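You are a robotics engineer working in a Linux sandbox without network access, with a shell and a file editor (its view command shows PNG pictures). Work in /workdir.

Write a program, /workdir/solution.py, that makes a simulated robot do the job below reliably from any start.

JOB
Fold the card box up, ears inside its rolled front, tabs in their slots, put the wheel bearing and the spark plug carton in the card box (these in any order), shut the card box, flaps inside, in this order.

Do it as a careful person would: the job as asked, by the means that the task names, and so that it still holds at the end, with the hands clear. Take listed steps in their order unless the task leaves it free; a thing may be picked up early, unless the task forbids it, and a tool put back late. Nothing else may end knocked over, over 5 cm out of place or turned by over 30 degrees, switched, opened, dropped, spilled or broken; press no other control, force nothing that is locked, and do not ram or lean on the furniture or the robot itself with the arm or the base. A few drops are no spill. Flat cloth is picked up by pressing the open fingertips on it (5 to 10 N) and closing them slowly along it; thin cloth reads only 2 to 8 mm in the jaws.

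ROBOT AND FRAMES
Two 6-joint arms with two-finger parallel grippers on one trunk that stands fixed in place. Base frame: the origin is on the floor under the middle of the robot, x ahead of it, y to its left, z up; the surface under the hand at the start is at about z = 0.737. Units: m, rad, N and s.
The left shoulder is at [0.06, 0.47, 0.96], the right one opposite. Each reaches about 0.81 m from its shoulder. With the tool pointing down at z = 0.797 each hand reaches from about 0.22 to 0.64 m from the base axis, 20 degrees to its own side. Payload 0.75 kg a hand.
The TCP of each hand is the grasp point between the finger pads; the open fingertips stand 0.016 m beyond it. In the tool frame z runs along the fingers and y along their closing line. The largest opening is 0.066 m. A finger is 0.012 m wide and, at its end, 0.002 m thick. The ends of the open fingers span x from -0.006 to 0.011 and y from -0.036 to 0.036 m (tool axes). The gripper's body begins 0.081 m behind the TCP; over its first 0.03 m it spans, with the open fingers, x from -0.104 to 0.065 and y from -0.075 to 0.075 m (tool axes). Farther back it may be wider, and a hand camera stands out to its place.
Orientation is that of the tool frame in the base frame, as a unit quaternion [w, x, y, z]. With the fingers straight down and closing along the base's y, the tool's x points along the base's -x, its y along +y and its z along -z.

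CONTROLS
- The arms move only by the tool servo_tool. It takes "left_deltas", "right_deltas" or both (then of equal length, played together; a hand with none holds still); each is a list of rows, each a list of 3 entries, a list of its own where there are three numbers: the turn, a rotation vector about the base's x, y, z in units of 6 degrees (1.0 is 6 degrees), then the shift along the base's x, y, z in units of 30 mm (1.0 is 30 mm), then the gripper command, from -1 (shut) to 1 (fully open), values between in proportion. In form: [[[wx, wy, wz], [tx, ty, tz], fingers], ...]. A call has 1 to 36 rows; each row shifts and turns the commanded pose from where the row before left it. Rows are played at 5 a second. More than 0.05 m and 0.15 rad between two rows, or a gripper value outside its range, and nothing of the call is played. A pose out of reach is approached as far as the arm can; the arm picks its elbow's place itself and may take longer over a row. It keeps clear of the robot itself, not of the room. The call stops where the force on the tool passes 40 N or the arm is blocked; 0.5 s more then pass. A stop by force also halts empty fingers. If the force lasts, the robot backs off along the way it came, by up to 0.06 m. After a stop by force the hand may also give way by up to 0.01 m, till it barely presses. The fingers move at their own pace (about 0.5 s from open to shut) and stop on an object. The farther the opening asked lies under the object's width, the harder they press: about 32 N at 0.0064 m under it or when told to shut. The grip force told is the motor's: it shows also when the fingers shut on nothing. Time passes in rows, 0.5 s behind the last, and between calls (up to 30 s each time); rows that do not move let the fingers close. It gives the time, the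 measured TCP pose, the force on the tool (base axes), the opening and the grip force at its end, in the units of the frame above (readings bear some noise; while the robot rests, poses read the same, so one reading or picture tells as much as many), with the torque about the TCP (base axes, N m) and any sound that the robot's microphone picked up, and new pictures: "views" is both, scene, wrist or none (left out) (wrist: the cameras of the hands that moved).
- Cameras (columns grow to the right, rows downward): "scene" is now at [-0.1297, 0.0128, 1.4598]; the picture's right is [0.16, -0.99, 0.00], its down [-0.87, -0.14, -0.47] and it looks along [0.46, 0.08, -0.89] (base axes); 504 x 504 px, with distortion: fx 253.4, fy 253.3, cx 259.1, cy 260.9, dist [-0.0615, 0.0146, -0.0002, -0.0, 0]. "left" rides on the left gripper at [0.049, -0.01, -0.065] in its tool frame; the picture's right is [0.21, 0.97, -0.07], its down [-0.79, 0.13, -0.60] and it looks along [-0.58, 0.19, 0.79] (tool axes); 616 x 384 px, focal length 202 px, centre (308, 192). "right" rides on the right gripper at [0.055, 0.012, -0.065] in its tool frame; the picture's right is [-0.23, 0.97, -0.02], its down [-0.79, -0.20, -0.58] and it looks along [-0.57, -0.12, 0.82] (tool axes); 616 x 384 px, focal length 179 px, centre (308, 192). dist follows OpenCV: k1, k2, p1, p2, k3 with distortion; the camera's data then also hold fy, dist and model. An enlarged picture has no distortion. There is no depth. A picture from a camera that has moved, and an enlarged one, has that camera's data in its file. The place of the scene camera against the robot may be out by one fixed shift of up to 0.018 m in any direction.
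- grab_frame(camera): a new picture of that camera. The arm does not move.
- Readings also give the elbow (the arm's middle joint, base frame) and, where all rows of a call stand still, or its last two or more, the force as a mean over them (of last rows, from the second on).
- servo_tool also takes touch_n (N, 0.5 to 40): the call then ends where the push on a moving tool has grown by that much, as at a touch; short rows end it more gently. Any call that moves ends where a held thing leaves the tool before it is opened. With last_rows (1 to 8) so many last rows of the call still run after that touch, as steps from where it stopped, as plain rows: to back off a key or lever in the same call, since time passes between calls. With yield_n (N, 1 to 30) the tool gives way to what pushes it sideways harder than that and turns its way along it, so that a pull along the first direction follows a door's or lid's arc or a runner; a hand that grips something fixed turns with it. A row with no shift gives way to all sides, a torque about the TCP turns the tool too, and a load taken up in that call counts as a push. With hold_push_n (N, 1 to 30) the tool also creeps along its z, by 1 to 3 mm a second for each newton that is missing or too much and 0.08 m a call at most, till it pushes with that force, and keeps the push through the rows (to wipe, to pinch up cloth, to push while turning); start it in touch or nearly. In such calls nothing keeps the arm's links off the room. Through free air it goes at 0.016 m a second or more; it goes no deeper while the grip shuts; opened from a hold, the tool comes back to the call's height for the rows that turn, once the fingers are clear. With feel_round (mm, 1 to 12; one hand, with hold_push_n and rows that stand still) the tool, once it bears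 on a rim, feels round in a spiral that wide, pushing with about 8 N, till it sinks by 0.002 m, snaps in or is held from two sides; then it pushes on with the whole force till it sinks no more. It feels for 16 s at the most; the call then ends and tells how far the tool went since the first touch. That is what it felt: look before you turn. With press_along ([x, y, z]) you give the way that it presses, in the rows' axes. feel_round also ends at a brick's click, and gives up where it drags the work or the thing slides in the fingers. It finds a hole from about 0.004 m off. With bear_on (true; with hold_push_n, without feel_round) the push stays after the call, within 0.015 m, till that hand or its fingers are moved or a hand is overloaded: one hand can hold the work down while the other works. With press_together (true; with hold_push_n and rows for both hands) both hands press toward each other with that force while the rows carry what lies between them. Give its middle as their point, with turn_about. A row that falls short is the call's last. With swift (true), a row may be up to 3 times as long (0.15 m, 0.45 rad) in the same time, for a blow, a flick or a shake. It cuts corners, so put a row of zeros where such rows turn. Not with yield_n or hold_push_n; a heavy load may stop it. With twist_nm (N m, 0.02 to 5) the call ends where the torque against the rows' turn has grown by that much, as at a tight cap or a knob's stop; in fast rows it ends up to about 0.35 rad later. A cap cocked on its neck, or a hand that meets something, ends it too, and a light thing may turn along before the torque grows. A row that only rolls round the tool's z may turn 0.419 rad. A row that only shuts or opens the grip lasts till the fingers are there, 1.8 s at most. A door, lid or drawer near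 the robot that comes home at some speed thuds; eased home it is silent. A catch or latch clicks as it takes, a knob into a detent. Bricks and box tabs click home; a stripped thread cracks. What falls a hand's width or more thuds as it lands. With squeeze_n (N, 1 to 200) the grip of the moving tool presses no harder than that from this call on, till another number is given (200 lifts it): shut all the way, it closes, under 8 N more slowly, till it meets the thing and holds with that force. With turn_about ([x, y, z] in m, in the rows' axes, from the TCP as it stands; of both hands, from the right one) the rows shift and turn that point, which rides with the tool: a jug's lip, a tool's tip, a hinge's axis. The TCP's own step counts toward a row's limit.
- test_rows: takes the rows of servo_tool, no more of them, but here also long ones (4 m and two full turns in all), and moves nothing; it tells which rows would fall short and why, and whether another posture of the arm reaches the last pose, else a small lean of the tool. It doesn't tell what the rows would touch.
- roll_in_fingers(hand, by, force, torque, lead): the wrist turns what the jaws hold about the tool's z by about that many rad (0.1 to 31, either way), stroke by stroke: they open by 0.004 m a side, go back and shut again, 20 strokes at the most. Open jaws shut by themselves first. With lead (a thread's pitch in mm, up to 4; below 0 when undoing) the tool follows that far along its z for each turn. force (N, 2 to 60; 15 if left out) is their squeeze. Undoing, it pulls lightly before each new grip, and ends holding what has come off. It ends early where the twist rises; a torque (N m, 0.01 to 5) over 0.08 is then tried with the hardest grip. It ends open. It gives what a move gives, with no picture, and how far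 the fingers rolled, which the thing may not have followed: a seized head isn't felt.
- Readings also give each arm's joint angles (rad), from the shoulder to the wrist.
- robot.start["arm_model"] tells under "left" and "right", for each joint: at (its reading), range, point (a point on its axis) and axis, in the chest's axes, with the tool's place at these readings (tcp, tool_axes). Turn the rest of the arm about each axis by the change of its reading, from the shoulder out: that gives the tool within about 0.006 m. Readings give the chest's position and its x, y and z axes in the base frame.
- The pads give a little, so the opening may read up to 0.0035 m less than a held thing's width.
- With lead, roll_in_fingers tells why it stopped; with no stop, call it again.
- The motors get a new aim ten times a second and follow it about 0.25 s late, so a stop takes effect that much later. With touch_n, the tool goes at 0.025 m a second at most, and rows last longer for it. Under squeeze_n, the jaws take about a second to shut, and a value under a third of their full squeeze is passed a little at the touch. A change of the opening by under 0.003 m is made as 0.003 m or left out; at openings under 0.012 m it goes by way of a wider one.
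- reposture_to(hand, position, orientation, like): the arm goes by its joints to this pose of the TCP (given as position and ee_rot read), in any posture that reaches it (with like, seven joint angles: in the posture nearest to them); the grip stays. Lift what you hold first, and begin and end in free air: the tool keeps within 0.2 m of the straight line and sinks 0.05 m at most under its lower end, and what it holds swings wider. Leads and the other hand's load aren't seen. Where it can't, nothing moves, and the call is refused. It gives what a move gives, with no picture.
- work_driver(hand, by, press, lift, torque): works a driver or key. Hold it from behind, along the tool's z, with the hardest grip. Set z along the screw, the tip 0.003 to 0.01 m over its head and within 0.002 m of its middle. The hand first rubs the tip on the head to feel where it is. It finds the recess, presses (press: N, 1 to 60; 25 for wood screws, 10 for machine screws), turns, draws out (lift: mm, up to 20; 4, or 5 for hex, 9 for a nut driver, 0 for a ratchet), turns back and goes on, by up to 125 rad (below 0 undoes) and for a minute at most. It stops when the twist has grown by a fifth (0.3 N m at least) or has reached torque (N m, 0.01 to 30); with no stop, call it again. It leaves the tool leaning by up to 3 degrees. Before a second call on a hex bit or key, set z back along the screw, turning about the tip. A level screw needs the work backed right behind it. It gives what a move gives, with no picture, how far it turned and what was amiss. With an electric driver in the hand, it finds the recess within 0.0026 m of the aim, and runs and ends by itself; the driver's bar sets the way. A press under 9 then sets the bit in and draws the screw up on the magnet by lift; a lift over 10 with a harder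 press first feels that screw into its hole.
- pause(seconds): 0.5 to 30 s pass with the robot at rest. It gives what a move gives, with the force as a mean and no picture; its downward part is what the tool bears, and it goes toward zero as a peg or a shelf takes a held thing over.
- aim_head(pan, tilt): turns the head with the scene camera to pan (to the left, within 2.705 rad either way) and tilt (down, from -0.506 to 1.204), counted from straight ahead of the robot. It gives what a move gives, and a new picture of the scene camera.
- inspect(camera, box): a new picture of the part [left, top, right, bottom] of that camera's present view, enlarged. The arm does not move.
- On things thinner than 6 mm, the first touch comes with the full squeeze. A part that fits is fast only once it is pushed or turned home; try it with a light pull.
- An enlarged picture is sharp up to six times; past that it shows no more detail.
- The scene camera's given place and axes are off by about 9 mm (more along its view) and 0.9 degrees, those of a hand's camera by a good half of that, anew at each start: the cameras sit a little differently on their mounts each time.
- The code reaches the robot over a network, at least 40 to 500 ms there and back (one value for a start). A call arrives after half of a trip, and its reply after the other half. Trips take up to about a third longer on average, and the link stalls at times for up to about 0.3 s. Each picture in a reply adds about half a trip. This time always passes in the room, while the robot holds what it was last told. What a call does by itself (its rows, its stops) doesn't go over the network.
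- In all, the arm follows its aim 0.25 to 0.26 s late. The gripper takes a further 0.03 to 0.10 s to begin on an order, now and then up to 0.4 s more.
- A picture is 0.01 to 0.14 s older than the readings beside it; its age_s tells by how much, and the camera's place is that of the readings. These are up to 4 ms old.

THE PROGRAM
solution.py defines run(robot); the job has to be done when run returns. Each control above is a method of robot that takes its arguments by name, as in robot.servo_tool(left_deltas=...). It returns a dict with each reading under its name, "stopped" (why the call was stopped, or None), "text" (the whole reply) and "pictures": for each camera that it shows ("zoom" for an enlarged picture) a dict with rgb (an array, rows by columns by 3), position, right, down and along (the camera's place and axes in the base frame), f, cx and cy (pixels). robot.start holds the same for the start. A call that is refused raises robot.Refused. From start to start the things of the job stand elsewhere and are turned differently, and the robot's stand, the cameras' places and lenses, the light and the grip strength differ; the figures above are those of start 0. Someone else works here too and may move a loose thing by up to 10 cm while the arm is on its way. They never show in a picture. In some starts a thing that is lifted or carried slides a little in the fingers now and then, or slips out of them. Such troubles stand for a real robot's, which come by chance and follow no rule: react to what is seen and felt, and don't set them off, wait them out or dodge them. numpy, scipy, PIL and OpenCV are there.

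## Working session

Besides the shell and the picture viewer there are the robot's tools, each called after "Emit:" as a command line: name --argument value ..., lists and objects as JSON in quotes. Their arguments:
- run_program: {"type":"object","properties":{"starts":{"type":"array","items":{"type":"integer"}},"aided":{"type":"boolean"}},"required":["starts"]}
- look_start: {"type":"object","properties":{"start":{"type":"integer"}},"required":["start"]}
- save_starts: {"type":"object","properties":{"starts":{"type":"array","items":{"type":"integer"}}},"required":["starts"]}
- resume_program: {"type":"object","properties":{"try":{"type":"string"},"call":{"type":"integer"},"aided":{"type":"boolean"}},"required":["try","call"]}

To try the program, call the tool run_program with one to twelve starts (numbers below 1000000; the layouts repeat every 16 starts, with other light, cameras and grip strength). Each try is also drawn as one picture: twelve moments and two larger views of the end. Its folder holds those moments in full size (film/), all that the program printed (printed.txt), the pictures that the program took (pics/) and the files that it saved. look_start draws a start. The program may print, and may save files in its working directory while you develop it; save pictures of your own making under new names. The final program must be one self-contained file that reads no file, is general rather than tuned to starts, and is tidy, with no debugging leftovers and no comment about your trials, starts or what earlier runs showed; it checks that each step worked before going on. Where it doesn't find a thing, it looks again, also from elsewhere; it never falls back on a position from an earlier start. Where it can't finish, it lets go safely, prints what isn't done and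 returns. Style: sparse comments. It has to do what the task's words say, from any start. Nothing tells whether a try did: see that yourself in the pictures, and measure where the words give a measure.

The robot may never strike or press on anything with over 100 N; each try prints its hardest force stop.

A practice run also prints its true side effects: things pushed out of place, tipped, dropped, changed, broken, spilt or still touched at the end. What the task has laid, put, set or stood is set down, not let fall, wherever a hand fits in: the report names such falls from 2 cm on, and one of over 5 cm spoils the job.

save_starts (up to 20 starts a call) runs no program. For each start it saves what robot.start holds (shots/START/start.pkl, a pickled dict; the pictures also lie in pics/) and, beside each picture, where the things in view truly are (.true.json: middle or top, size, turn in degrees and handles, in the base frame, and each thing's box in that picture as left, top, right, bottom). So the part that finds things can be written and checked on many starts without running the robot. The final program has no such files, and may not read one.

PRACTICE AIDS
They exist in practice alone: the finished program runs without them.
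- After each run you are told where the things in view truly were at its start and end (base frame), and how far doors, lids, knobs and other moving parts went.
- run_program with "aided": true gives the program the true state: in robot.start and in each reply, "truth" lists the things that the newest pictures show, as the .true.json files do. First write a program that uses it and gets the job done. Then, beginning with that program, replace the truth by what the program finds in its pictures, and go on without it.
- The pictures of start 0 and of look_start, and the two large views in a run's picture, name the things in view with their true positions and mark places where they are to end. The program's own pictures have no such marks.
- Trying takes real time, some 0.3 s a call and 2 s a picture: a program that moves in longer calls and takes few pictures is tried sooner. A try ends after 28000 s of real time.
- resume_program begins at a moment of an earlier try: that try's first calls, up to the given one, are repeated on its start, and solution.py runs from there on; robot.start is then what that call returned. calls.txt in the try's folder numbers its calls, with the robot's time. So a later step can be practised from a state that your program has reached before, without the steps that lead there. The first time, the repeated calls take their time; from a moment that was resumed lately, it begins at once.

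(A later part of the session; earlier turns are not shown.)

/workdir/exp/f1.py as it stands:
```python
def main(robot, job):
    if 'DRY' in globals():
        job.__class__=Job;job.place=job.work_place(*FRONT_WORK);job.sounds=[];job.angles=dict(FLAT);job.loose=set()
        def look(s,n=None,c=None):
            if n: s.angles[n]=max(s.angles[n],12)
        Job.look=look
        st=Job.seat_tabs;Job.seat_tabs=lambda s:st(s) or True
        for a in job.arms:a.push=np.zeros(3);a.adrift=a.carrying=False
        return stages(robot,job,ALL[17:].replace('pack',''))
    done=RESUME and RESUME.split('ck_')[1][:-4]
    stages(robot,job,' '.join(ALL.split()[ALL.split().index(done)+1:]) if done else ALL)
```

View /workdir/v/a.png

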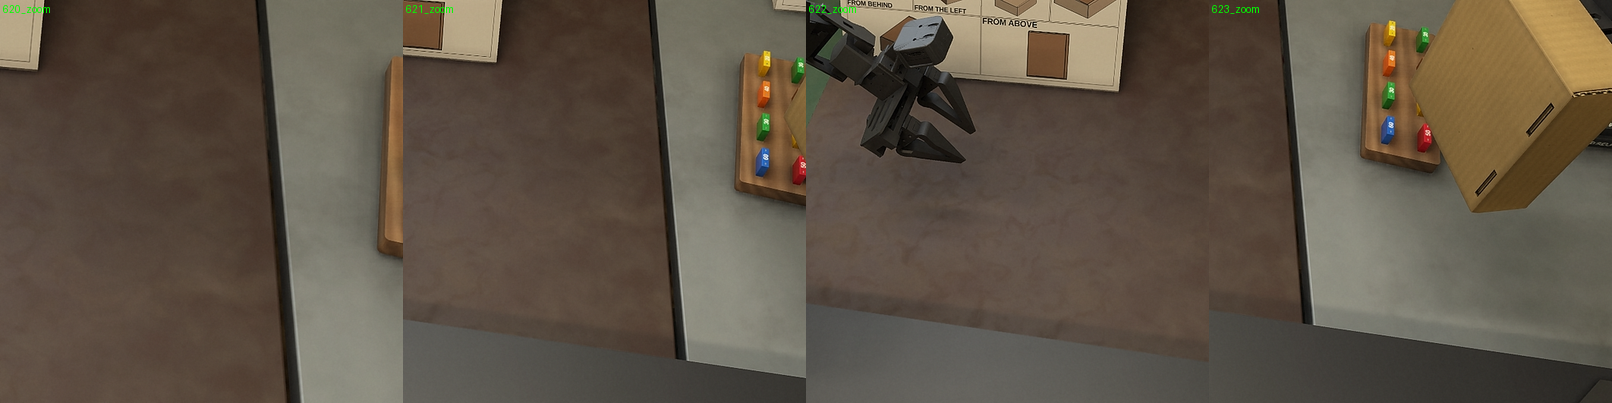

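```bash
cd /workdir && wc -l src/*.py dev/*.py exp/f1.py && cat src/10_arm.py
```

```text
   300 src/10_arm.py
   189 src/20_see.py
   247 src/24_model.py
   116 src/30_base.py
   354 src/40_fold.py
   116 src/50_items.py
   265 src/60_job.py
    10 dev/a1.py
    59 dev/a2.py
    33 dev/a3.py
    30 dev/a4.py
    39 dev/a5.py
     8 dev/a6.py
    19 dev/a7.py
    31 dev/b1.py
    26 dev/b2.py
    14 dev/build.py
    12 dev/c1.py
    12 dev/c2.py
    19 dev/c3.py
    17 dev/c4.py
    18 dev/c5.py
    11 dev/c6.py
    48 dev/dry.py
   152 dev/harness.py
    35 dev/kin0.py
  1741 dev/lib.py
    24 dev/rect0.py
    13 dev/sheet.py
    15 dev/top.py
    11 exp/f1.py
  3984 total
"""Folds a card mailer box, packs it and shuts it. Lengths are in mm, angles in degrees unless named q."""
import re

import cv2
import numpy as np
from scipy.ndimage import map_coordinates
from scipy.optimize import least_squares
from scipy.spatial import cKDTree
from scipy.spatial.transform import Rotation


class Failed(Exception):
    """A step could not be done."""


# ---------------------------------------------------------------- geometry

UP = np.array([0.0, 0.0, 1.0])
DOWN = np.diag([-1.0, 1.0, -1.0])


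def vec(*values):
    return np.array(values, float)


def unit(v):
    return v / np.linalg.norm(v)


def cos(degrees):
    return np.cos(np.radians(degrees))


def sin(degrees):
    return np.sin(np.radians(degrees))


def about_x(degrees):
    c, s = cos(degrees), sin(degrees)
    return np.array([[1, 0, 0], [0, c, -s], [0, s, c]])


def about_y(degrees):
    c, s = cos(degrees), sin(degrees)
    return np.array([[c, 0, s], [0, 1, 0], [-s, 0, c]])


def about_z(degrees):
    c, s = cos(degrees), sin(degrees)
    return np.array([[c, -s, 0], [s, c, 0], [0, 0, 1]])


def turn_of(matrix):
    return Rotation.from_matrix(matrix).as_rotvec(degrees=True)


def turned(vector):
    return Rotation.from_rotvec(vector, degrees=True).as_matrix()


def tool(heading, lean=0.0, roll=0.0):
    """Fingers down, their tips swung by lean toward heading, then rolled about their own axis."""
    return about_z(heading) @ about_y(-lean) @ about_z(roll) @ DOWN


def blend(a, b, share):
    return a[0] + (b[0] - a[0]) * share, turned(turn_of(b[1] @ a[1].T) * share) @ a[1]


# ---------------------------------------------------------------- arms

UPPER_ARM, FOREARM, HAND, CRANK = 305.85, 300.0, 199.7, 11.227
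TIP = vec(3.0, 0.0, 16.0)
FULL_OPENING = 66.0
FINGER_BALLS = np.array([(3, 1, 11, 4), (2, 3, 0, 6), (1, 6, -15, 9), (0, 10, -32, 12), (0, 14, -52, 16)], float)
HAND_BALLS = np.array([(0, y, -94, 23) for y in (-58, -30, 0, 30, 58)] + [
    (-10, 0, -130, 30), (-45, 0, -112, 24), (-82, 0, -105, 27), (52, 0, -68, 20), (0, 0, -165, 30), (0, 0, -200, 32)], float)
JOINT_LOW = vec(-170, -100, 12, -172, 6, -173)
JOINT_HIGH = vec(170, 69.5, 175, 172, 124, 173)
# A joint rests SAG * load off its aim, and friction holds it back by DRAG + LOAD_DRAG * load.
SAG = vec(0, 0.138, 0.106, 0.42, 0.1, 0)
DRAG = vec(0.03, 0.50, 0.45, 0.1, 0.3, 0.1)
LOAD_DRAG = vec(0, 0.066, 0, 0, 0, 0)
STIFFNESS = np.radians(vec(160, 250, 240, 80, 95, 14))


class Arm:
    """Kinematics of one arm. Poses are (position, axes) of the point between the fingertips."""

    # Spread of the errors: joint zeros, base shift, base tilt, link lengths, camera shift, camera turn, focal length.
    SPREAD = np.repeat([1.5, 3.0, 0.2, 1.5, 8.0, 0.8, 0.004], [6, 3, 2, 2, 3, 3, 1])

    def __init__(self, side):
        self.side = side
        self.sign = 1 if side == "right" else -1
        self.shoulder = vec(60, -470 * self.sign, 960)
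        self.error = np.zeros(len(self.SPREAD))
        self.way = np.ones(6)
        self.push = np.zeros(3)
        self.opening = FULL_OPENING
        self.q = self.turning_q = self.command = self.measured_q = None
        self.adrift, self.carrying = True, False

    def links(self, q, longer=(0.0, 0.0)):
        """Joint axes, elbow, wrist, TCP and tool axes."""
        s = self.sign
        waist = about_z(s * q[0])
        elbow = self.shoulder + waist @ about_y(q[1] + CRANK)[:, 2] * (UPPER_ARM + longer[0])
        fore = waist @ about_y(q[1] + q[2] - 90)
        wrist = elbow + fore[:, 0] * (FOREARM + longer[1])
        rolled = fore @ about_x(s * q[3])
        axes = rolled @ about_y(q[4]) @ about_x(s * q[5]) @ about_y(90)
        joints = np.array([s * UP, waist[:, 1], waist[:, 1], s * fore[:, 0], rolled[:, 1], s * axes[:, 2]])
        return joints, elbow, wrist, wrist + axes[:, 2] * HAND, axes

    def tcp(self, q):
        return self.links(q)[3:]

    def angles(self, tcp, axes):
        s = self.sign
        reach = tcp - axes[:, 2] * HAND - self.shoulder
        far = min(np.linalg.norm(reach), UPPER_ARM + FOREARM - 0.01)
        heading = np.degrees(np.arctan2(reach[1], reach[0]))
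        rise = np.degrees(np.arctan2(reach[2], np.hypot(reach[0], reach[1])))
        upper = rise + np.degrees(np.arccos((UPPER_ARM ** 2 + far ** 2 - FOREARM ** 2) / (2 * UPPER_ARM * far)))
        fore = rise - np.degrees(np.arccos((FOREARM ** 2 + far ** 2 - UPPER_ARM ** 2) / (2 * FOREARM * far)))
        w = (about_z(heading) @ about_y(-fore)).T @ axes @ about_y(-90)
        wrist = np.degrees([s * np.arctan2(w[1, 0], -w[2, 0]), np.arccos(np.clip(w[0, 0], -1, 1)),
                            s * np.arctan2(w[0, 1], w[0, 2])])
        return vec(s * heading, 90 - upper - CRANK, upper + CRANK - fore, *wrist)

    def load(self, q):
        """Torque of the arm's weight on each joint, N m."""
        joints, elbow, wrist, tcp, axes = self.links(q)
        origins = np.array([self.shoulder, self.shoulder, elbow, wrist, wrist, wrist])
        masses = [(0.8, self.shoulder + 0.7 * (elbow - self.shoulder)), (0.8, elbow + 0.35 * (wrist - elbow)),
                  (0.32, elbow + 0.83 * (wrist - elbow)), (0.41, wrist + 47 * axes[:, 2]),
                  (0.7, tcp + axes @ vec(-20, 0, -100))]
        torque = np.zeros(6)
        for link, (mass, centre) in enumerate(masses, 2):
            lever = centre - origins[:link]
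            torque[:link] += 0.00981 * mass * (joints[:link, 1] * lever[:, 0] - joints[:link, 0] * lever[:, 1])
        return torque

    def torque(self, q, force):
        joints, elbow, wrist, tcp, axes = self.links(q)
        levers = tcp + axes @ TIP - np.array([self.shoulder, self.shoulder, elbow, wrist, wrist, wrist])
        return np.sum(joints * np.cross(levers / 1000, force), 1)

    def lag(self, q, way):
        load = self.load(q)
        return SAG * load - way * (DRAG + LOAD_DRAG * np.abs(load))

    def true_tcp(self, q, error):
        tcp, axes = self.links(q + error[:6], error[11:13])[3:]
        tilt = about_x(error[9]) @ about_y(error[10])
        return self.shoulder + error[6:9] + tilt @ (tcp - self.shoulder), tilt @ axes

    def pose_at(self, q):
        tcp, axes = self.true_tcp(q, self.error)
        return tcp + axes @ TIP, axes

    def balls(self, q, opening):
        """Balls that cover the fingers, the hand and the forearm: rows of x, y, z and radius."""
        _, elbow, wrist, tcp, axes = self.links(q + self.error[:6])
        hand = np.vstack([(FINGER_BALLS + (0, opening / 2, 0, 0)) * (1, s, 1, 1) for s in (1, -1)] + [HAND_BALLS])
        hand[:, :3] = hand[:, :3] @ axes.T + tcp
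        return np.vstack([hand] + [(*(wrist + (elbow - wrist) * s), 28) for s in np.linspace(0.12, 1, 8)])

    def solve(self, pose):
        tcp, axes = pose[0] - pose[1] @ TIP, pose[1]
        tilt = about_x(self.error[9]) @ about_y(self.error[10])
        for _ in range(3):
            q = self.angles(tcp, tilt.T @ axes) - self.error[:6]
            tcp = tcp + pose[0] - self.pose_at(q)[0]
        return q

    @property
    def goal(self):
        return self.pose_at(self.q)

    @property
    def pose(self):
        return self.pose_at(self.measured_q)

    def line(self, poses, speed):
        """Joint angles, one set a row, along straight lines through the poses; speed is in mm a row."""
        last, path = self.goal, []
        for pose in poses:
            size = max(np.linalg.norm(pose[0] - last[0]) / speed,
                       np.linalg.norm(turn_of(pose[1] @ last[1].T)) / min(6.5, 1.5 + speed / 3))
            count = max(1, int(np.ceil(size - 0.05)))
            path += [self.solve(blend(last, pose, (i + 1) / count)) for i in range(count)]
            last = pose
        return path

    def swing(self, pose, speed):
        """Joint angles, one set a row, straight in joint space to a pose."""
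        first, last = np.clip(self.q, JOINT_LOW, JOINT_HIGH), self.solve(pose)
        poses = [self.tcp(q) for q in np.linspace(first, last, 9)]
        size = max(max(np.linalg.norm(b[0] - a[0]) / speed, np.linalg.norm(turn_of(b[1] @ a[1].T)) / 7.0)
                   for a, b in zip(poses, poses[1:]))
        count = int(max(8 * size, np.abs(last - first).max() / 10)) + 1
        return list(np.linspace(first, last, count + 1)[1:])

    def row(self, q, opening, push=None):
        """The servo row that brings the joints to q in spite of sag and friction, and pushes with a force in N."""
        if push is not None:
            self.push = vec(*push)
        q = np.clip(q, JOINT_LOW, JOINT_HIGH)
        reverse = (q - self.turning_q) * self.way < -0.08
        self.way = np.where(reverse, -self.way, self.way)
        self.turning_q = np.where((q - self.turning_q) * self.way > 0, q, self.turning_q)
        torque = self.torque(q, self.push)
        if np.allclose(q, self.q):
            self.way = np.where(np.abs(torque) > 0.3, np.sign(torque), self.way)
        tcp, axes = self.tcp(q - self.lag(q, self.way) + torque / STIFFNESS)
        turn, shift = turn_of(axes @ self.command[1].T), tcp - self.command[0]
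        turn *= min(1.0, 8.4 / (np.linalg.norm(turn) + 1e-9))
        shift *= min(1.0, 49.0 / (np.linalg.norm(shift) + 1e-9))
        self.command = self.command[0] + shift, turned(turn) @ self.command[1]
        self.q, self.opening = q, opening
        return [(turn / 6).tolist(), (shift / 30).tolist(), float(np.clip(2 * opening / FULL_OPENING - 1, -1, 1))]

    def read(self, reply):
        w, x, y, z = reply[self.side + "_ee_rot"]
        tcp = 1000 * np.array(reply[self.side + "_position"])
        self.measured_q = self.angles(tcp, Rotation.from_quat([x, y, z, w]).as_matrix())
        self.width = 1000 * reply[self.side + "_gripper_width"]


class Rig:
    """Both arms and the cameras."""

    def __init__(self, robot):
        self.robot = robot
        self.left, self.right = self.arms = Arm("left"), Arm("right")
        self.sounds = []
        self.note(robot.start)

    def note(self, reply):
        self.reply = reply
        for arm in self.arms:
            arm.read(reply)
        self.sounds += [line for line in reply["text"].splitlines() if "click" in line]
        return reply

    def reposture(self, arm, pose):
        """A move to an absolute pose, which also tells where the robot's own command stands."""
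        q = arm.solve(pose)
        arm.way = np.where(q >= arm.measured_q, 1.0, -1.0)
        arm.q = arm.turning_q = q
        arm.command, arm.adrift = arm.tcp(q - arm.lag(q, arm.way)), False
        x, y, z, w = Rotation.from_matrix(arm.command[1]).as_quat()
        self.note(self.robot.reposture_to(hand=arm.side, position=(arm.command[0] / 1000).tolist(),
                                          orientation=[w, x, y, z]))

    def play(self, paths, rest=0, views=None, exact=True, **options):
        """Runs paths, {arm: [(q, opening) or (q, opening, push), ...]}, side by side."""
        for arm, path in paths.items():
            if exact and any(np.any(q < JOINT_LOW) or np.any(q > JOINT_HIGH) for q, *_ in path):
                raise Failed(f"the {arm.side} hand cannot reach its work")
        count, first = max(len(path) for path in paths.values()) + rest, 0
        while first < count:
            steps = range(first, min(first + 36, count))
            rows = {arm.side + "_deltas": [arm.row(*path[min(i, len(path) - 1)]) for i in steps]
                    for arm, path in paths.items()}
            if views and steps[-1] == count - 1:
                options["views"] = views
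            reply = self.note(self.robot.servo_tool(**rows, **options))
            first += len(steps)
            if reply["stopped"] or "out of reach" in reply["text"]:
                # Jaws that close on a yielding panel are reported as having lost it.
                empty = "|".join(arm.side for arm in self.arms if not arm.carrying)
                yielded = re.search(rf"row (\d+) \((?:{empty}) hand.*left the tool", reply["stopped"] or "")
                for arm in self.arms:
                    arm.command, arm.adrift = arm.tcp(arm.measured_q), True
                    paths.setdefault(arm, [(arm.q, arm.opening)])
                    if not yielded:
                        arm.q, arm.turning_q, arm.push = arm.measured_q, arm.measured_q, np.zeros(3)
                if not yielded:
                    raise Failed(f"a move was cut short: {reply['stopped'] or 'out of reach'}")
                first = steps[0] + max(int(yielded.group(1)), 1)
        return reply

    def move(self, arm, *poses, speed=25.0, opening=None, **options):
        opening = arm.opening if opening is None else opening
        return self.play({arm: [(q, opening) for q in arm.line(poses, speed)]}, **options)

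    def swing(self, arm, pose, speed=30.0, opening=None, **options):
        opening = arm.opening if opening is None else opening
        return self.play({arm: [(q, opening) for q in arm.swing(pose, speed)]}, **options)

    def grip(self, arm, opening, **options):
        return self.play({arm: [(arm.q, opening)]}, rest=2, **options)

    def press(self, arm, force, **options):
        """Pushes on what the hand touches with a force in N, which stays until it is changed."""
        ramp = np.linspace(arm.push, vec(*force), 6)[1:]
        return self.play({arm: [(arm.q, arm.opening, push) for push in ramp]}, **options)
```

```bash
cd /workdir && cat src/20_see.py
```

```text
# ---------------------------------------------------------------- cameras

class View:
    """A picture without distortion, with its camera's place."""

    def __init__(self, picture):
        self.rgb = np.asarray(picture["rgb"])
        self.f = float(picture["f"])
        self.centre = vec(picture["cx"], picture["cy"]) - 0.5
        self.position = 1000 * np.array(picture["position"], float)
        axes = np.column_stack([picture["right"], picture["down"], picture["along"]])
        self.axes = Rotation.from_matrix(axes).as_matrix()
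        self.covers = np.zeros((0, 4))

    def project(self, points):
        local = (points - self.position) @ self.axes
        return local[..., :2] / np.maximum(local[..., 2:], 1e-3) * self.f + self.centre

    def on_level(self, pixels, z):
        flat = (np.asarray(pixels, float) - self.centre) / self.f
        rays = np.concatenate([flat, np.ones(flat.shape[:-1] + (1,))], -1) @ self.axes.T
        return self.position + rays * (z - self.position[2]) / rays[..., 2:]

    def holds(self, pixels, margin=4):
        size = vec(self.rgb.shape[1], self.rgb.shape[0])
        return np.all((pixels > margin) & (pixels < size - 1 - margin), -1)

    def hides(self, points):
        """Which points lie behind any of the balls that cover the arms."""
        rays = points - self.position
        far = np.linalg.norm(rays, axis=1)[:, None]
        centres, radii = self.covers[:, :3] - self.position, self.covers[:, 3] + 5
        along = rays / far @ centres.T
        return np.any((np.sum(centres ** 2, 1) - along ** 2 < radii ** 2) & (along < far + 5) & (along > radii), 1)

    def from_above(self, xs, ys, z):
        """The picture laid on a level grid: rows go with xs, columns with ys."""
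        x, y = np.meshgrid(xs, ys, indexing="ij")
        pixels = self.project(np.stack([x, y, np.full(x.shape, z)], -1)).astype(np.float32)
        return cv2.remap(self.rgb, pixels[..., 0], pixels[..., 1], cv2.INTER_LINEAR, borderMode=cv2.BORDER_REPLICATE)


class Place:
    """Where the box stands: the middle of its bottom on the bench, and its turn."""

    def __init__(self, origin, yaw):
        self.origin, self.yaw = np.array(origin, float), float(yaw)
        self.axes = about_z(yaw)

    def world(self, points):
        return np.asarray(points, float) @ self.axes.T + self.origin

    def local(self, points):
        return (np.asarray(points, float) - self.origin) @ self.axes

    def pose(self, point, axes):
        return self.world(point), self.axes @ axes

    def toward(self, other, count):
        return [Place(*step) for step in zip(np.linspace(self.origin, other.origin, count), np.linspace(self.yaw, other.yaw, count))]

    def off(self, other):
        return np.hypot(np.linalg.norm(self.origin - other.origin), 2.5 * (self.yaw - other.yaw))


# ---------------------------------------------------------------- the flat blank
# Box axes: x along the front wall, y from the front to the lid, z up from the bench.

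CARD = 3.0
HALF_OUTLINE = np.array([
    (0, 292.7), (60.9, 292.7), (72.1, 253.4), (77.9, 253.4), (77.9, 246), (117.3, 230.6), (117.3, 170), (109.4, 154.2),
    (101.4, 141.9), (92.8, 132.6), (85.1, 127.5), (78, 126.3), (78, 120.3), (81.5, 120.3), (85, 123.6),
    (118.1, 123.6), (128, 103.5), (128, 68), (129.7, 68), (129.7, -68), (128, -68), (128, -109),
    (117.6, -128.6), (85.1, -128.6), (83.1, -120.8), (79.2, -120.8), (76.2, -172.9), (62.4, -172.9), (61, -175.8),
    (29.5, -175.8), (27.8, -172.9), (0, -172.9)])
OUTLINE = np.vstack([HALF_OUTLINE[:-1], (HALF_OUTLINE * (-1, 1))[:0:-1]])


def edge_points(corners, step=4.0, skip=()):
    """Points along the sides of a polygon, with their outward normals."""
    points, normals = [], []
    x, y = corners.T
    sense = np.sign(np.sum(x * np.roll(y, -1) - y * np.roll(x, -1)))
    for side, (a, b) in enumerate(zip(corners, np.roll(corners, -1, 0))):
        length = np.linalg.norm(b - a)
        if length < 8.5 or side in skip:
            continue
        along, count = (b - a) / length, int((length - 3) / step) + 1
        points += [a + along * (2 + (length - 4) * (i + 0.5) / count) for i in range(count)]
        normals += [sense * vec(along[1], -along[0])] * count
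    return np.pad(points, ((0, 0), (0, 1))), np.pad(normals, ((0, 0), (0, 1)))


RIM, RIM_NORMALS = edge_points(OUTLINE)
RIM[:, 2] = CARD


def warmth(rgb, blue=1.6):
    """High on card, and low on the bench even where that shines."""
    return np.sqrt(np.maximum(rgb @ np.float32([1, 1, -blue]), 0) + 20)


def spot_blank(view, bench):
    """Rough place of the blank, from the contrast along its outline."""
    step, half = 4.0, 70
    xs, ys = np.arange(0, 860, step), np.arange(-400, 700, step)
    top = warmth(view.from_above(xs, ys, bench), 1.9)
    middle, best = vec(0, 58, 0), (-np.inf, None)
    for yaw in range(-180, 180, 3):
        corners = (np.pad(OUTLINE, ((0, 0), (0, 1))) - middle) @ about_z(yaw).T / step + half
        shape = np.zeros((2 * half + 1,) * 2, np.float32)
        cv2.fillPoly(shape, [np.round(corners[:, 1::-1] * 16).astype(np.int32)], 1.0, shift=4)
        shape -= cv2.GaussianBlur(shape, (0, 0), 2.5)
        score = cv2.filter2D(top, -1, shape / shape[shape > 0].sum())
        i, j = np.unravel_index(score.argmax(), score.shape)
        if score[i, j] > best[0]:
            best = score[i, j], Place(vec(xs[i], ys[j], bench) - about_z(yaw) @ middle, yaw)
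    return best[1] if best[0] > 1.3 else None


def find_rim(view, place, reach):
    """The light-to-dark steps near the blank's outline: model points, their pixels and the edge normals."""
    light = cv2.GaussianBlur(view.rgb[..., :2].mean(-1).astype(np.float32), (0, 0), 0.7)
    pixels = view.project(place.world(RIM))
    along = view.project(place.world(RIM + np.cross(RIM_NORMALS, UP))) - pixels
    normals = np.column_stack([along[:, 1], -along[:, 0]]) / (np.linalg.norm(along, axis=1)[:, None] + 1e-9)
    offsets = np.arange(-reach - 3, reach + 3.01, 0.5)
    lines = pixels[:, None] + normals[:, None] * offsets[:, None]
    profile = map_coordinates(light, [lines[..., 1], lines[..., 0]], order=1, mode="nearest")
    fall = profile[:, :-2] - profile[:, 2:]
    k, rows = fall[:, 5:-5].argmax(1) + 5, np.arange(len(pixels))
    a, b, c = fall[rows, k - 1], fall[rows, k], fall[rows, k + 1]
    offset = offsets[k + 1] + 0.25 * (a - c) / np.minimum(a - 2 * b + c, -1e-6)
    inner, outer = profile[rows, k - 4], profile[rows, k + 6]
    good = view.holds(pixels) & (np.abs(offset) < reach) & (inner > 1.25 * outer) & (inner > 60)
    return RIM[good], (pixels + normals * offset[:, None])[good], normals[good]


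def align_view(view, place, reaches):
    """Corrects the camera's place until the blank's outline fits; returns the edge points that agree."""
    for reach in reaches:
        points, pixels, normals = find_rim(view, place, reach)
        if len(points) < 30:
            return points[:0], pixels[:0], normals[:0]
        position, axes = view.position, view.axes

        def misfit(x):
            view.position, view.axes = position + 5 * x[:3], turned(x[3:]) @ axes
            return np.append(np.sum((view.project(place.world(points)) - pixels) * normals, 1), 0.03 * reach * x)

        found = least_squares(misfit, np.zeros(6), loss="cauchy", f_scale=max(reach / 8, 0.3))
        good = np.abs(misfit(found.x)[:-6]) < 0.8
    return points[good], pixels[good], normals[good]


def place_hand_view(view, arm, q, error):
    tcp, axes = arm.true_tcp(q, error)
    view.position = tcp + axes @ (arm.mount[0] + error[13:16])
    view.axes = axes @ turned(error[16:19]) @ arm.mount[1]
    view.f = arm.focal * (1 + error[19])


def calibrate(arms, shots, places):
    """Fits the errors of the arms and the blank's places to the shots: (place index, arm, q, view, edge points)."""
    count = len(arms) * len(Arm.SPREAD)

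    def unpack(x):
        errors = dict(zip(arms, x[:count].reshape(len(arms), -1) * Arm.SPREAD))
        level = places[0].origin[2] + 5 * x[count]
        moves = x[count + 1:].reshape(-1, 3)
        return [Place((*(p.origin[:2] + 5 * m[:2]), level), p.yaw + m[2]) for p, m in zip(places, moves)], errors

    def misfit(x):
        there, errors = unpack(x)
        parts = []
        for index, arm, q, view, (points, pixels, normals) in shots:
            place_hand_view(view, arm, q, errors[arm])
            parts.append(np.sum((view.project(there[index].world(points)) - pixels) * normals, 1))
        return np.concatenate(parts + [2.0 * x[:count]])

    first = np.concatenate([arm.error / Arm.SPREAD for arm in arms] + [np.zeros(1 + 3 * len(places))])
    found = least_squares(misfit, first, xtol=1e-5, loss="soft_l1", f_scale=1.5)
    there, errors = unpack(found.x)
    for arm in arms:
        arm.error = errors[arm]
    parts = np.split(misfit(found.x), np.cumsum([len(shot[4][0]) for shot in shots]))[:-1]
    return there, np.array([np.sqrt(np.mean(part ** 2)) for part in parts])
```

```bash
cd /workdir && cat src/24_model.py
```

```text
# ---------------------------------------------------------------- the box as it is folded

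def mirrored(half):
    return half + [(-x, y) for x, y in half[::-1]]


def build_panels():
    """For each panel: its parent, a point on its crease, the way it leads from there, and its flat outline."""
    panels = {
        "bottom": (None, None, None, mirrored([(81.5, -71.5), (81.5, 71.5)])),
        "front": ("bottom", (0, -71.5), (0, -1), mirrored([(83, -119.7), (83, -71.5)])),
        "top": ("front", (0, -119.7), (0, -1), mirrored([(78.9, -126.3), (79.2, -119.7)])),
        "inner": ("top", (0, -126.3), (0, -1), mirrored([(27.8, -172.9), (29.5, -175.8), (61, -175.8), (62.4, -172.9),
                                                         (76.2, -172.9), (78.9, -126.3)])),
        "back": ("bottom", (0, 71.5), (0, 1), mirrored([(81.5, 71.5), (81.5, 119.7)])),
        "lid": ("back", (0, 119.7), (0, 1), mirrored([(77.3, 119.7), (77.3, 253)])),
        "flap": ("lid", (0, 253), (0, 1), mirrored([(72.1, 253), (60.9, 292.7)]))}
    for s in (1, -1):
        for name, parent, point, way, outline in (
                ("side", "bottom", (81.5, 0), (1, 0), [(81.5, -68), (129.7, -68), (129.7, 68), (81.5, 68)]),
                ("front ear", ("side", s), (0, -68), (0, -1),
                 [(85, -128.6), (117.6, -128.6), (128, -109), (128, -68), (85, -68)]),
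                ("back ear", ("side", s), (0, 68), (0, 1),
                 [(85, 68), (128, 68), (128, 103.5), (118.1, 123.6), (85, 123.6)]),
                ("wing", "lid", (77, 0), (1, 0), [(77, 126.3), (85.1, 127.5), (92.8, 132.6), (101.4, 141.9),
                                                  (109.4, 154.2), (117.3, 170), (117.3, 230.6), (77, 246)])):
            panels[name, s] = parent, (s * point[0], point[1]), (s * way[0], way[1]), [(s * x, y) for x, y in outline[::s]]
    return panels


PANELS = build_panels()
FLAT = {name: 0.0 for name in PANELS if name != "bottom"}


def cut_sides(name):
    """Which sides of a panel's outline are cut edges and not creases."""
    creases = [(vec(*point), vec(*way)) for other, (parent, point, way, _) in PANELS.items()
               if parent and name in (other, parent)]
    outline = np.array(PANELS[name][3])
    return [not any(abs((a - point) @ way) + abs((b - point) @ way) < 1 for point, way in creases)
            for a, b in zip(outline, np.roll(outline, -1, 0))]


def panel_frames(place, angles):
    """For each panel, the turn and shift that take its flat coordinates into the room."""
    frames = {"bottom": (place.axes, place.origin)}
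    for name in FLAT:
        parent, point, way, _ = PANELS[name]
        pivot, turn = vec(*point, CARD / 2), turned(vec(way[1], -way[0], 0) * angles[name])
        axes, origin = frames[parent]
        frames[name] = axes @ turn, origin + axes @ (pivot - turn @ pivot)
    return frames


def box_points(place, angles):
    return np.vstack([(edge_points(np.array(PANELS[name][3]), 6)[0] + CARD / 2 * UP) @ axes.T + origin
                      for name, (axes, origin) in panel_frames(place, angles).items()])


def render(view, place, angles):
    """A drawing of the box at twice the view's size, card light and cut edges darker, with its depths."""
    size = 2 * np.array(view.rgb.shape[:2])
    shade, depth = np.zeros(size, np.float32), np.full(size, 1e5, np.float32)
    for name, (axes, origin) in panel_frames(place, angles).items():
        outer = np.pad(PANELS[name][3], ((0, 0), (0, 1))) @ axes.T + origin
        inner = outer + CARD * axes[:, 2]
        faces = [(inner, axes[:, 2], 1.0), (outer, -axes[:, 2], 1.0)]
        for i, cut in enumerate(cut_sides(name)):
            j = (i + 1) % len(outer)
            normal = unit(np.cross(outer[j] - outer[i], axes[:, 2]))
            faces.append((np.array([outer[i], outer[j], inner[j], inner[i]]), normal, 0.35 if cut or normal[2] < 0.3 else 1.0))
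        for corners, normal, light in faces:
            distance = normal @ (corners[0] - view.position)
            pixels = 2 * view.project(corners) + 0.5
            low, high = np.maximum(pixels.min(0).astype(int), 0), np.minimum(pixels.max(0).astype(int) + 2, size[::-1])
            if distance > -1 or np.any(high <= low):
                continue
            mask = np.zeros(high[::-1] - low[::-1], np.uint8)
            cv2.fillPoly(mask, [np.round((pixels - low) * 16).astype(np.int32)], 1, shift=4)
            u, v = (((np.arange(low[k], high[k]) - 0.5) / 2 - view.centre[k]) / view.f for k in (0, 1))
            n, far = normal @ view.axes, (corners - view.position) @ view.axes[:, 2]
            z = np.clip(distance / np.minimum(n[0] * u + n[1] * v[:, None] + n[2], -1e-6), far.min(), far.max())
            window = np.s_[low[1]:high[1], low[0]:high[0]]
            nearer = (mask > 0) & (z < depth[window])
            depth[window][nearer], shade[window][nearer] = z[nearer], light * (0.8 + 0.2 * normal[2])
    return shade, depth


def bands(picture, pixels, normals, reach):
    """Samples of a picture on narrow bands across edges: by edge, by step across it, by step along it."""
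    steps = np.arange(-reach - 0.5, reach + 0.51, 0.5)
    along = normals[:, ::-1] * (1, -1)
    spots = (pixels[:, None] + normals[:, None] * steps[:, None])[:, :, None] \
        + along[:, None, None] * np.arange(-4, 4.1)[:, None]
    return map_coordinates(picture, [spots[..., 1], spots[..., 0]], order=1, mode="nearest")


def plain_card(view, *band):
    """How much the picture looks like a face of card along bands: warm and light, and not dashed as cut edges are."""
    rgb = cv2.GaussianBlur(view.rgb.astype(np.float32), (0, 0), 0.6)
    return bands(warmth(rgb), *band).mean(2) - 1.5 * bands(np.sqrt(rgb[..., :2].sum(2) + 20), *band).std(2)


def slope(profiles):
    return profiles[:, 2:] - profiles[:, :-2]


def match_edges(view, place, angles, reach):
    """Seeks the drawing's edges in the picture: panel numbers, flat points, pixels, normals and how well they match."""
    shade, depth = render(view, place, angles)
    drawing = cv2.GaussianBlur(cv2.resize(shade, view.rgb.shape[1::-1], interpolation=cv2.INTER_AREA), (0, 0), 1.0)
    parts = []
    for number, (name, (axes, origin)) in enumerate(panel_frames(place, angles).items()):
        points, outward = edge_points(np.array(PANELS[name][3]))
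        points[:, 2] = CARD * (axes[:, 2] @ (view.position - origin) > 0)
        parts.append((np.full(len(points), number), points, points @ axes.T + origin, np.cross(outward, UP) @ axes.T))
    numbers, points, spots, along = (np.concatenate(part) for part in zip(*parts))
    pixels = view.project(spots)
    normals = (view.project(spots + along) - pixels)[:, ::-1] * (1, -1)
    normals /= np.linalg.norm(normals, axis=1)[:, None] + 1e-9
    behind = map_coordinates(cv2.dilate(depth, np.ones((3, 3))), (2 * pixels.T + 0.5)[::-1], order=0, mode="nearest")
    expected = slope(bands(drawing, pixels, normals, 4).mean(2))
    seen = view.holds(pixels) & ((spots - view.position) @ view.axes[:, 2] < behind + 3) \
        & (np.abs(expected[:, 6:11]).max(1) > 0.09) & ~view.hides(spots)
    numbers, points, pixels, normals, expected = (a[seen] for a in (numbers, points, pixels, normals, expected))
    windows = np.lib.stride_tricks.sliding_window_view(slope(plain_card(view, pixels, normals, reach + 4.5)), 17, 1)
    fit = np.einsum("ijk,ik->ij", windows, expected) / np.linalg.norm(expected, axis=1)[:, None]
    likeness = fit / np.sqrt(np.sum(windows ** 2, 2) + 0.3)
    rows, k = np.arange(len(fit)), (fit * np.maximum(likeness, 0) ** 2)[:, 1:-1].argmax(1) + 1
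    a, b, c = fit[rows, k - 1], fit[rows, k], fit[rows, k + 1]
    offset = k / 2 - reach - 0.5 + np.clip(0.25 * (a - c) / np.minimum(a - 2 * b + c, -1e-6), -0.5, 0.5)
    good = (likeness[rows, k] > 0.6) & (b >= np.maximum(a, c))
    return numbers, points, pixels + normals * offset[:, None], normals, good


def fit_box(views, place, angles, spreads, reaches=(12, 6, 3, 2)):
    """Fits the box's place, and the crease angles named in spreads; also gives the share of edges that agree."""
    names, guess = list(spreads), angles
    for reach in reaches:
        matches = [match_edges(view, place, angles, reach) for view in views]
        agree = np.concatenate([match[-1] for match in matches])
        if agree.sum() < 30:
            return place, angles, 0.0

        def unpack(x, start=place):
            return Place(start.origin + vec(x[0], x[1], 0), start.yaw + x[2]), {**guess, **dict(zip(names, x[3:]))}

        def misfit(x):
            axes, origins = (np.array(part) for part in zip(*panel_frames(*unpack(x)).values()))
            error = np.concatenate([
                np.sum((view.project(np.einsum("ijk,ik->ij", axes[numbers], points) + origins[numbers]) - pixels) * normals, 1)
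                for view, (numbers, points, pixels, normals, _) in zip(views, matches)])[agree] / max(reach / 6, 0.6)
            return np.append(np.sign(error) * np.sqrt(np.log1p(error ** 2)),
                             [2 * (a - guess[name]) / spreads[name] for name, a in zip(names, x[3:])])

        found = least_squares(misfit, [0, 0, 0] + [angles[name] for name in names], method="lm", xtol=1e-4, ftol=1e-4)
        place, angles = unpack(found.x)
    return place, angles, np.sum(np.abs(found.fun[:agree.sum()]) < 1.3) / len(agree)


def seek_box(view, place, angles):
    """Rough place of a box that is not where it was, from the slopes of its drawing."""
    def slopes(picture):
        picture = cv2.GaussianBlur(cv2.resize(picture, (252, 252), interpolation=cv2.INTER_AREA), (0, 0), 1.5)
        field = np.dstack(np.gradient(picture))
        return field / (np.linalg.norm(field, axis=2, keepdims=True) + 0.2)

    seen, best = slopes(warmth(view.rgb)), (-np.inf, place)
    middle = view.on_level(view.centre, place.origin[2])
    for yaw in place.yaw + np.arange(-30, 31, 3):
        trial = Place(middle - about_z(yaw) @ vec(0, 55, 0), yaw)
        drawn = slopes(8 * render(view, trial, angles)[0])
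        score = cv2.matchTemplate(np.pad(seen, ((70, 70), (70, 70), (0, 0))), drawn, cv2.TM_CCORR)
        i, j = np.unravel_index(score.argmax(), score.shape)
        if score[i, j] > best[0]:
            pixel = view.project(trial.origin) + vec(j - 70, i - 70) * len(view.rgb) / 252
            best = score[i, j], Place(view.on_level(pixel, place.origin[2]), yaw)
    return best[1]


def support(views, place, angles):
    """Counts the edges that show where they should against those that do not."""
    return sum(np.sum(match_edges(view, place, angles, 2.5)[-1] - 0.5) for view in views)


# ---------------------------------------------------------------- the things to pack

class Item:
    """Where a thing lies: the middle of its foot, the heading of its length, its width and its length."""

    def __init__(self, foot, heading, width, length):
        self.foot, self.heading, self.width, self.length = foot, heading, width, length

    def moved(self, foot, heading):
        return Item(foot, heading, self.width, self.length)

    def rim(self):
        """Points round its top."""
        if self.length == self.width:
            return self.foot + [(self.width / 2 * cos(a), self.width / 2 * sin(a), 20) for a in range(0, 360, 20)]
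        points = edge_points(np.array(mirrored([(self.length / 2, -self.width / 2), (self.length / 2, self.width / 2)])), 8)[0]
        return self.foot + points @ about_z(self.heading).T + 22 * UP


def spot_bearing(view, near, radius):
    """The bearing, by its red seal between two steel rings."""
    xs, ys = (np.arange(c - radius, c + radius) for c in near[:2])
    top = view.from_above(xs, ys, near[2] + 18).astype(np.float32)
    redness, best = top[..., 0] - top[..., 1], (35.0, None)
    distance = np.hypot(*np.mgrid[-30:31, -30:31])
    for size in np.arange(44, 61, 2.0):
        seal, inner, outer = (np.clip(1.5 * (width * size - np.abs(distance - middle * size)), 0, 1)
                              for middle, width in ((0.365, 0.058), (0.26, 0.04), (0.47, 0.04)))
        score = np.minimum(*(cv2.filter2D(redness, -1, seal / seal.sum() - steel / steel.sum()) for steel in (inner, outer)))
        i, j = np.unravel_index(score.argmax(), score.shape)
        if score[i, j] > best[0]:
            best = score[i, j], Item(vec(xs[i], ys[j], near[2]), 0.0, size, size)
    return best[1]


def spot_carton(view, near, radius):
    """The carton, as a blue patch with the outline of a long block whose lower part may be in the shade."""
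    red, green, blue = cv2.GaussianBlur(view.rgb.astype(np.float32), (0, 0), 0.8).transpose(2, 0, 1)
    mask = ((blue > 1.6 * red + 8) & (blue > 1.08 * green)).astype(np.uint8)
    mask = cv2.morphologyEx(cv2.morphologyEx(mask, cv2.MORPH_CLOSE, np.ones((9, 9))), cv2.MORPH_OPEN, np.ones((3, 3)))
    ways = np.array([(cos(a), sin(a)) for a in range(0, 360, 6)]).T
    block = np.array([(x, y, z) for x in (-0.5, 0.5) for y in (-0.5, 0.5) for z in (0, 1)])
    usual, best = vec(88, 24, 22, 2), (2.5, None)
    for patch in cv2.findContours(mask, cv2.RETR_EXTERNAL, cv2.CHAIN_APPROX_SIMPLE)[0]:
        patch = patch[:, 0].astype(float)
        (x, y), sides, turn = cv2.minAreaRect(view.on_level(patch, near[2] + 11)[:, :2].astype(np.float32))
        if not 65 < max(sides) < 140 or min(sides) < 15 or np.hypot(x - near[0], y - near[1]) > 1.5 * radius:
            continue
        scale = np.linalg.norm(vec(x, y, near[2]) - view.position) / view.f

        def misfit(p):
            corners = np.maximum(block * p[3:6], (-np.inf, -np.inf, p[6]))
            corners = view.project(corners @ about_z(p[2]).T + vec(p[0], p[1], near[2]))
            return np.append(scale * ((corners @ ways).max(0) - (patch @ ways).max(0) - 1), (p[3:] - usual) / vec(2, 0.6, 0.6, 8))

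        found = least_squares(misfit, [x, y, turn + 90 * (sides[1] > sides[0]), *usual], loss="soft_l1")
        scatter = np.sqrt(np.mean(found.fun ** 2))
        if scatter < best[0]:
            best = scatter, Item(vec(*found.x[:2], near[2]), found.x[2], found.x[4], found.x[3])
    return best[1]
```

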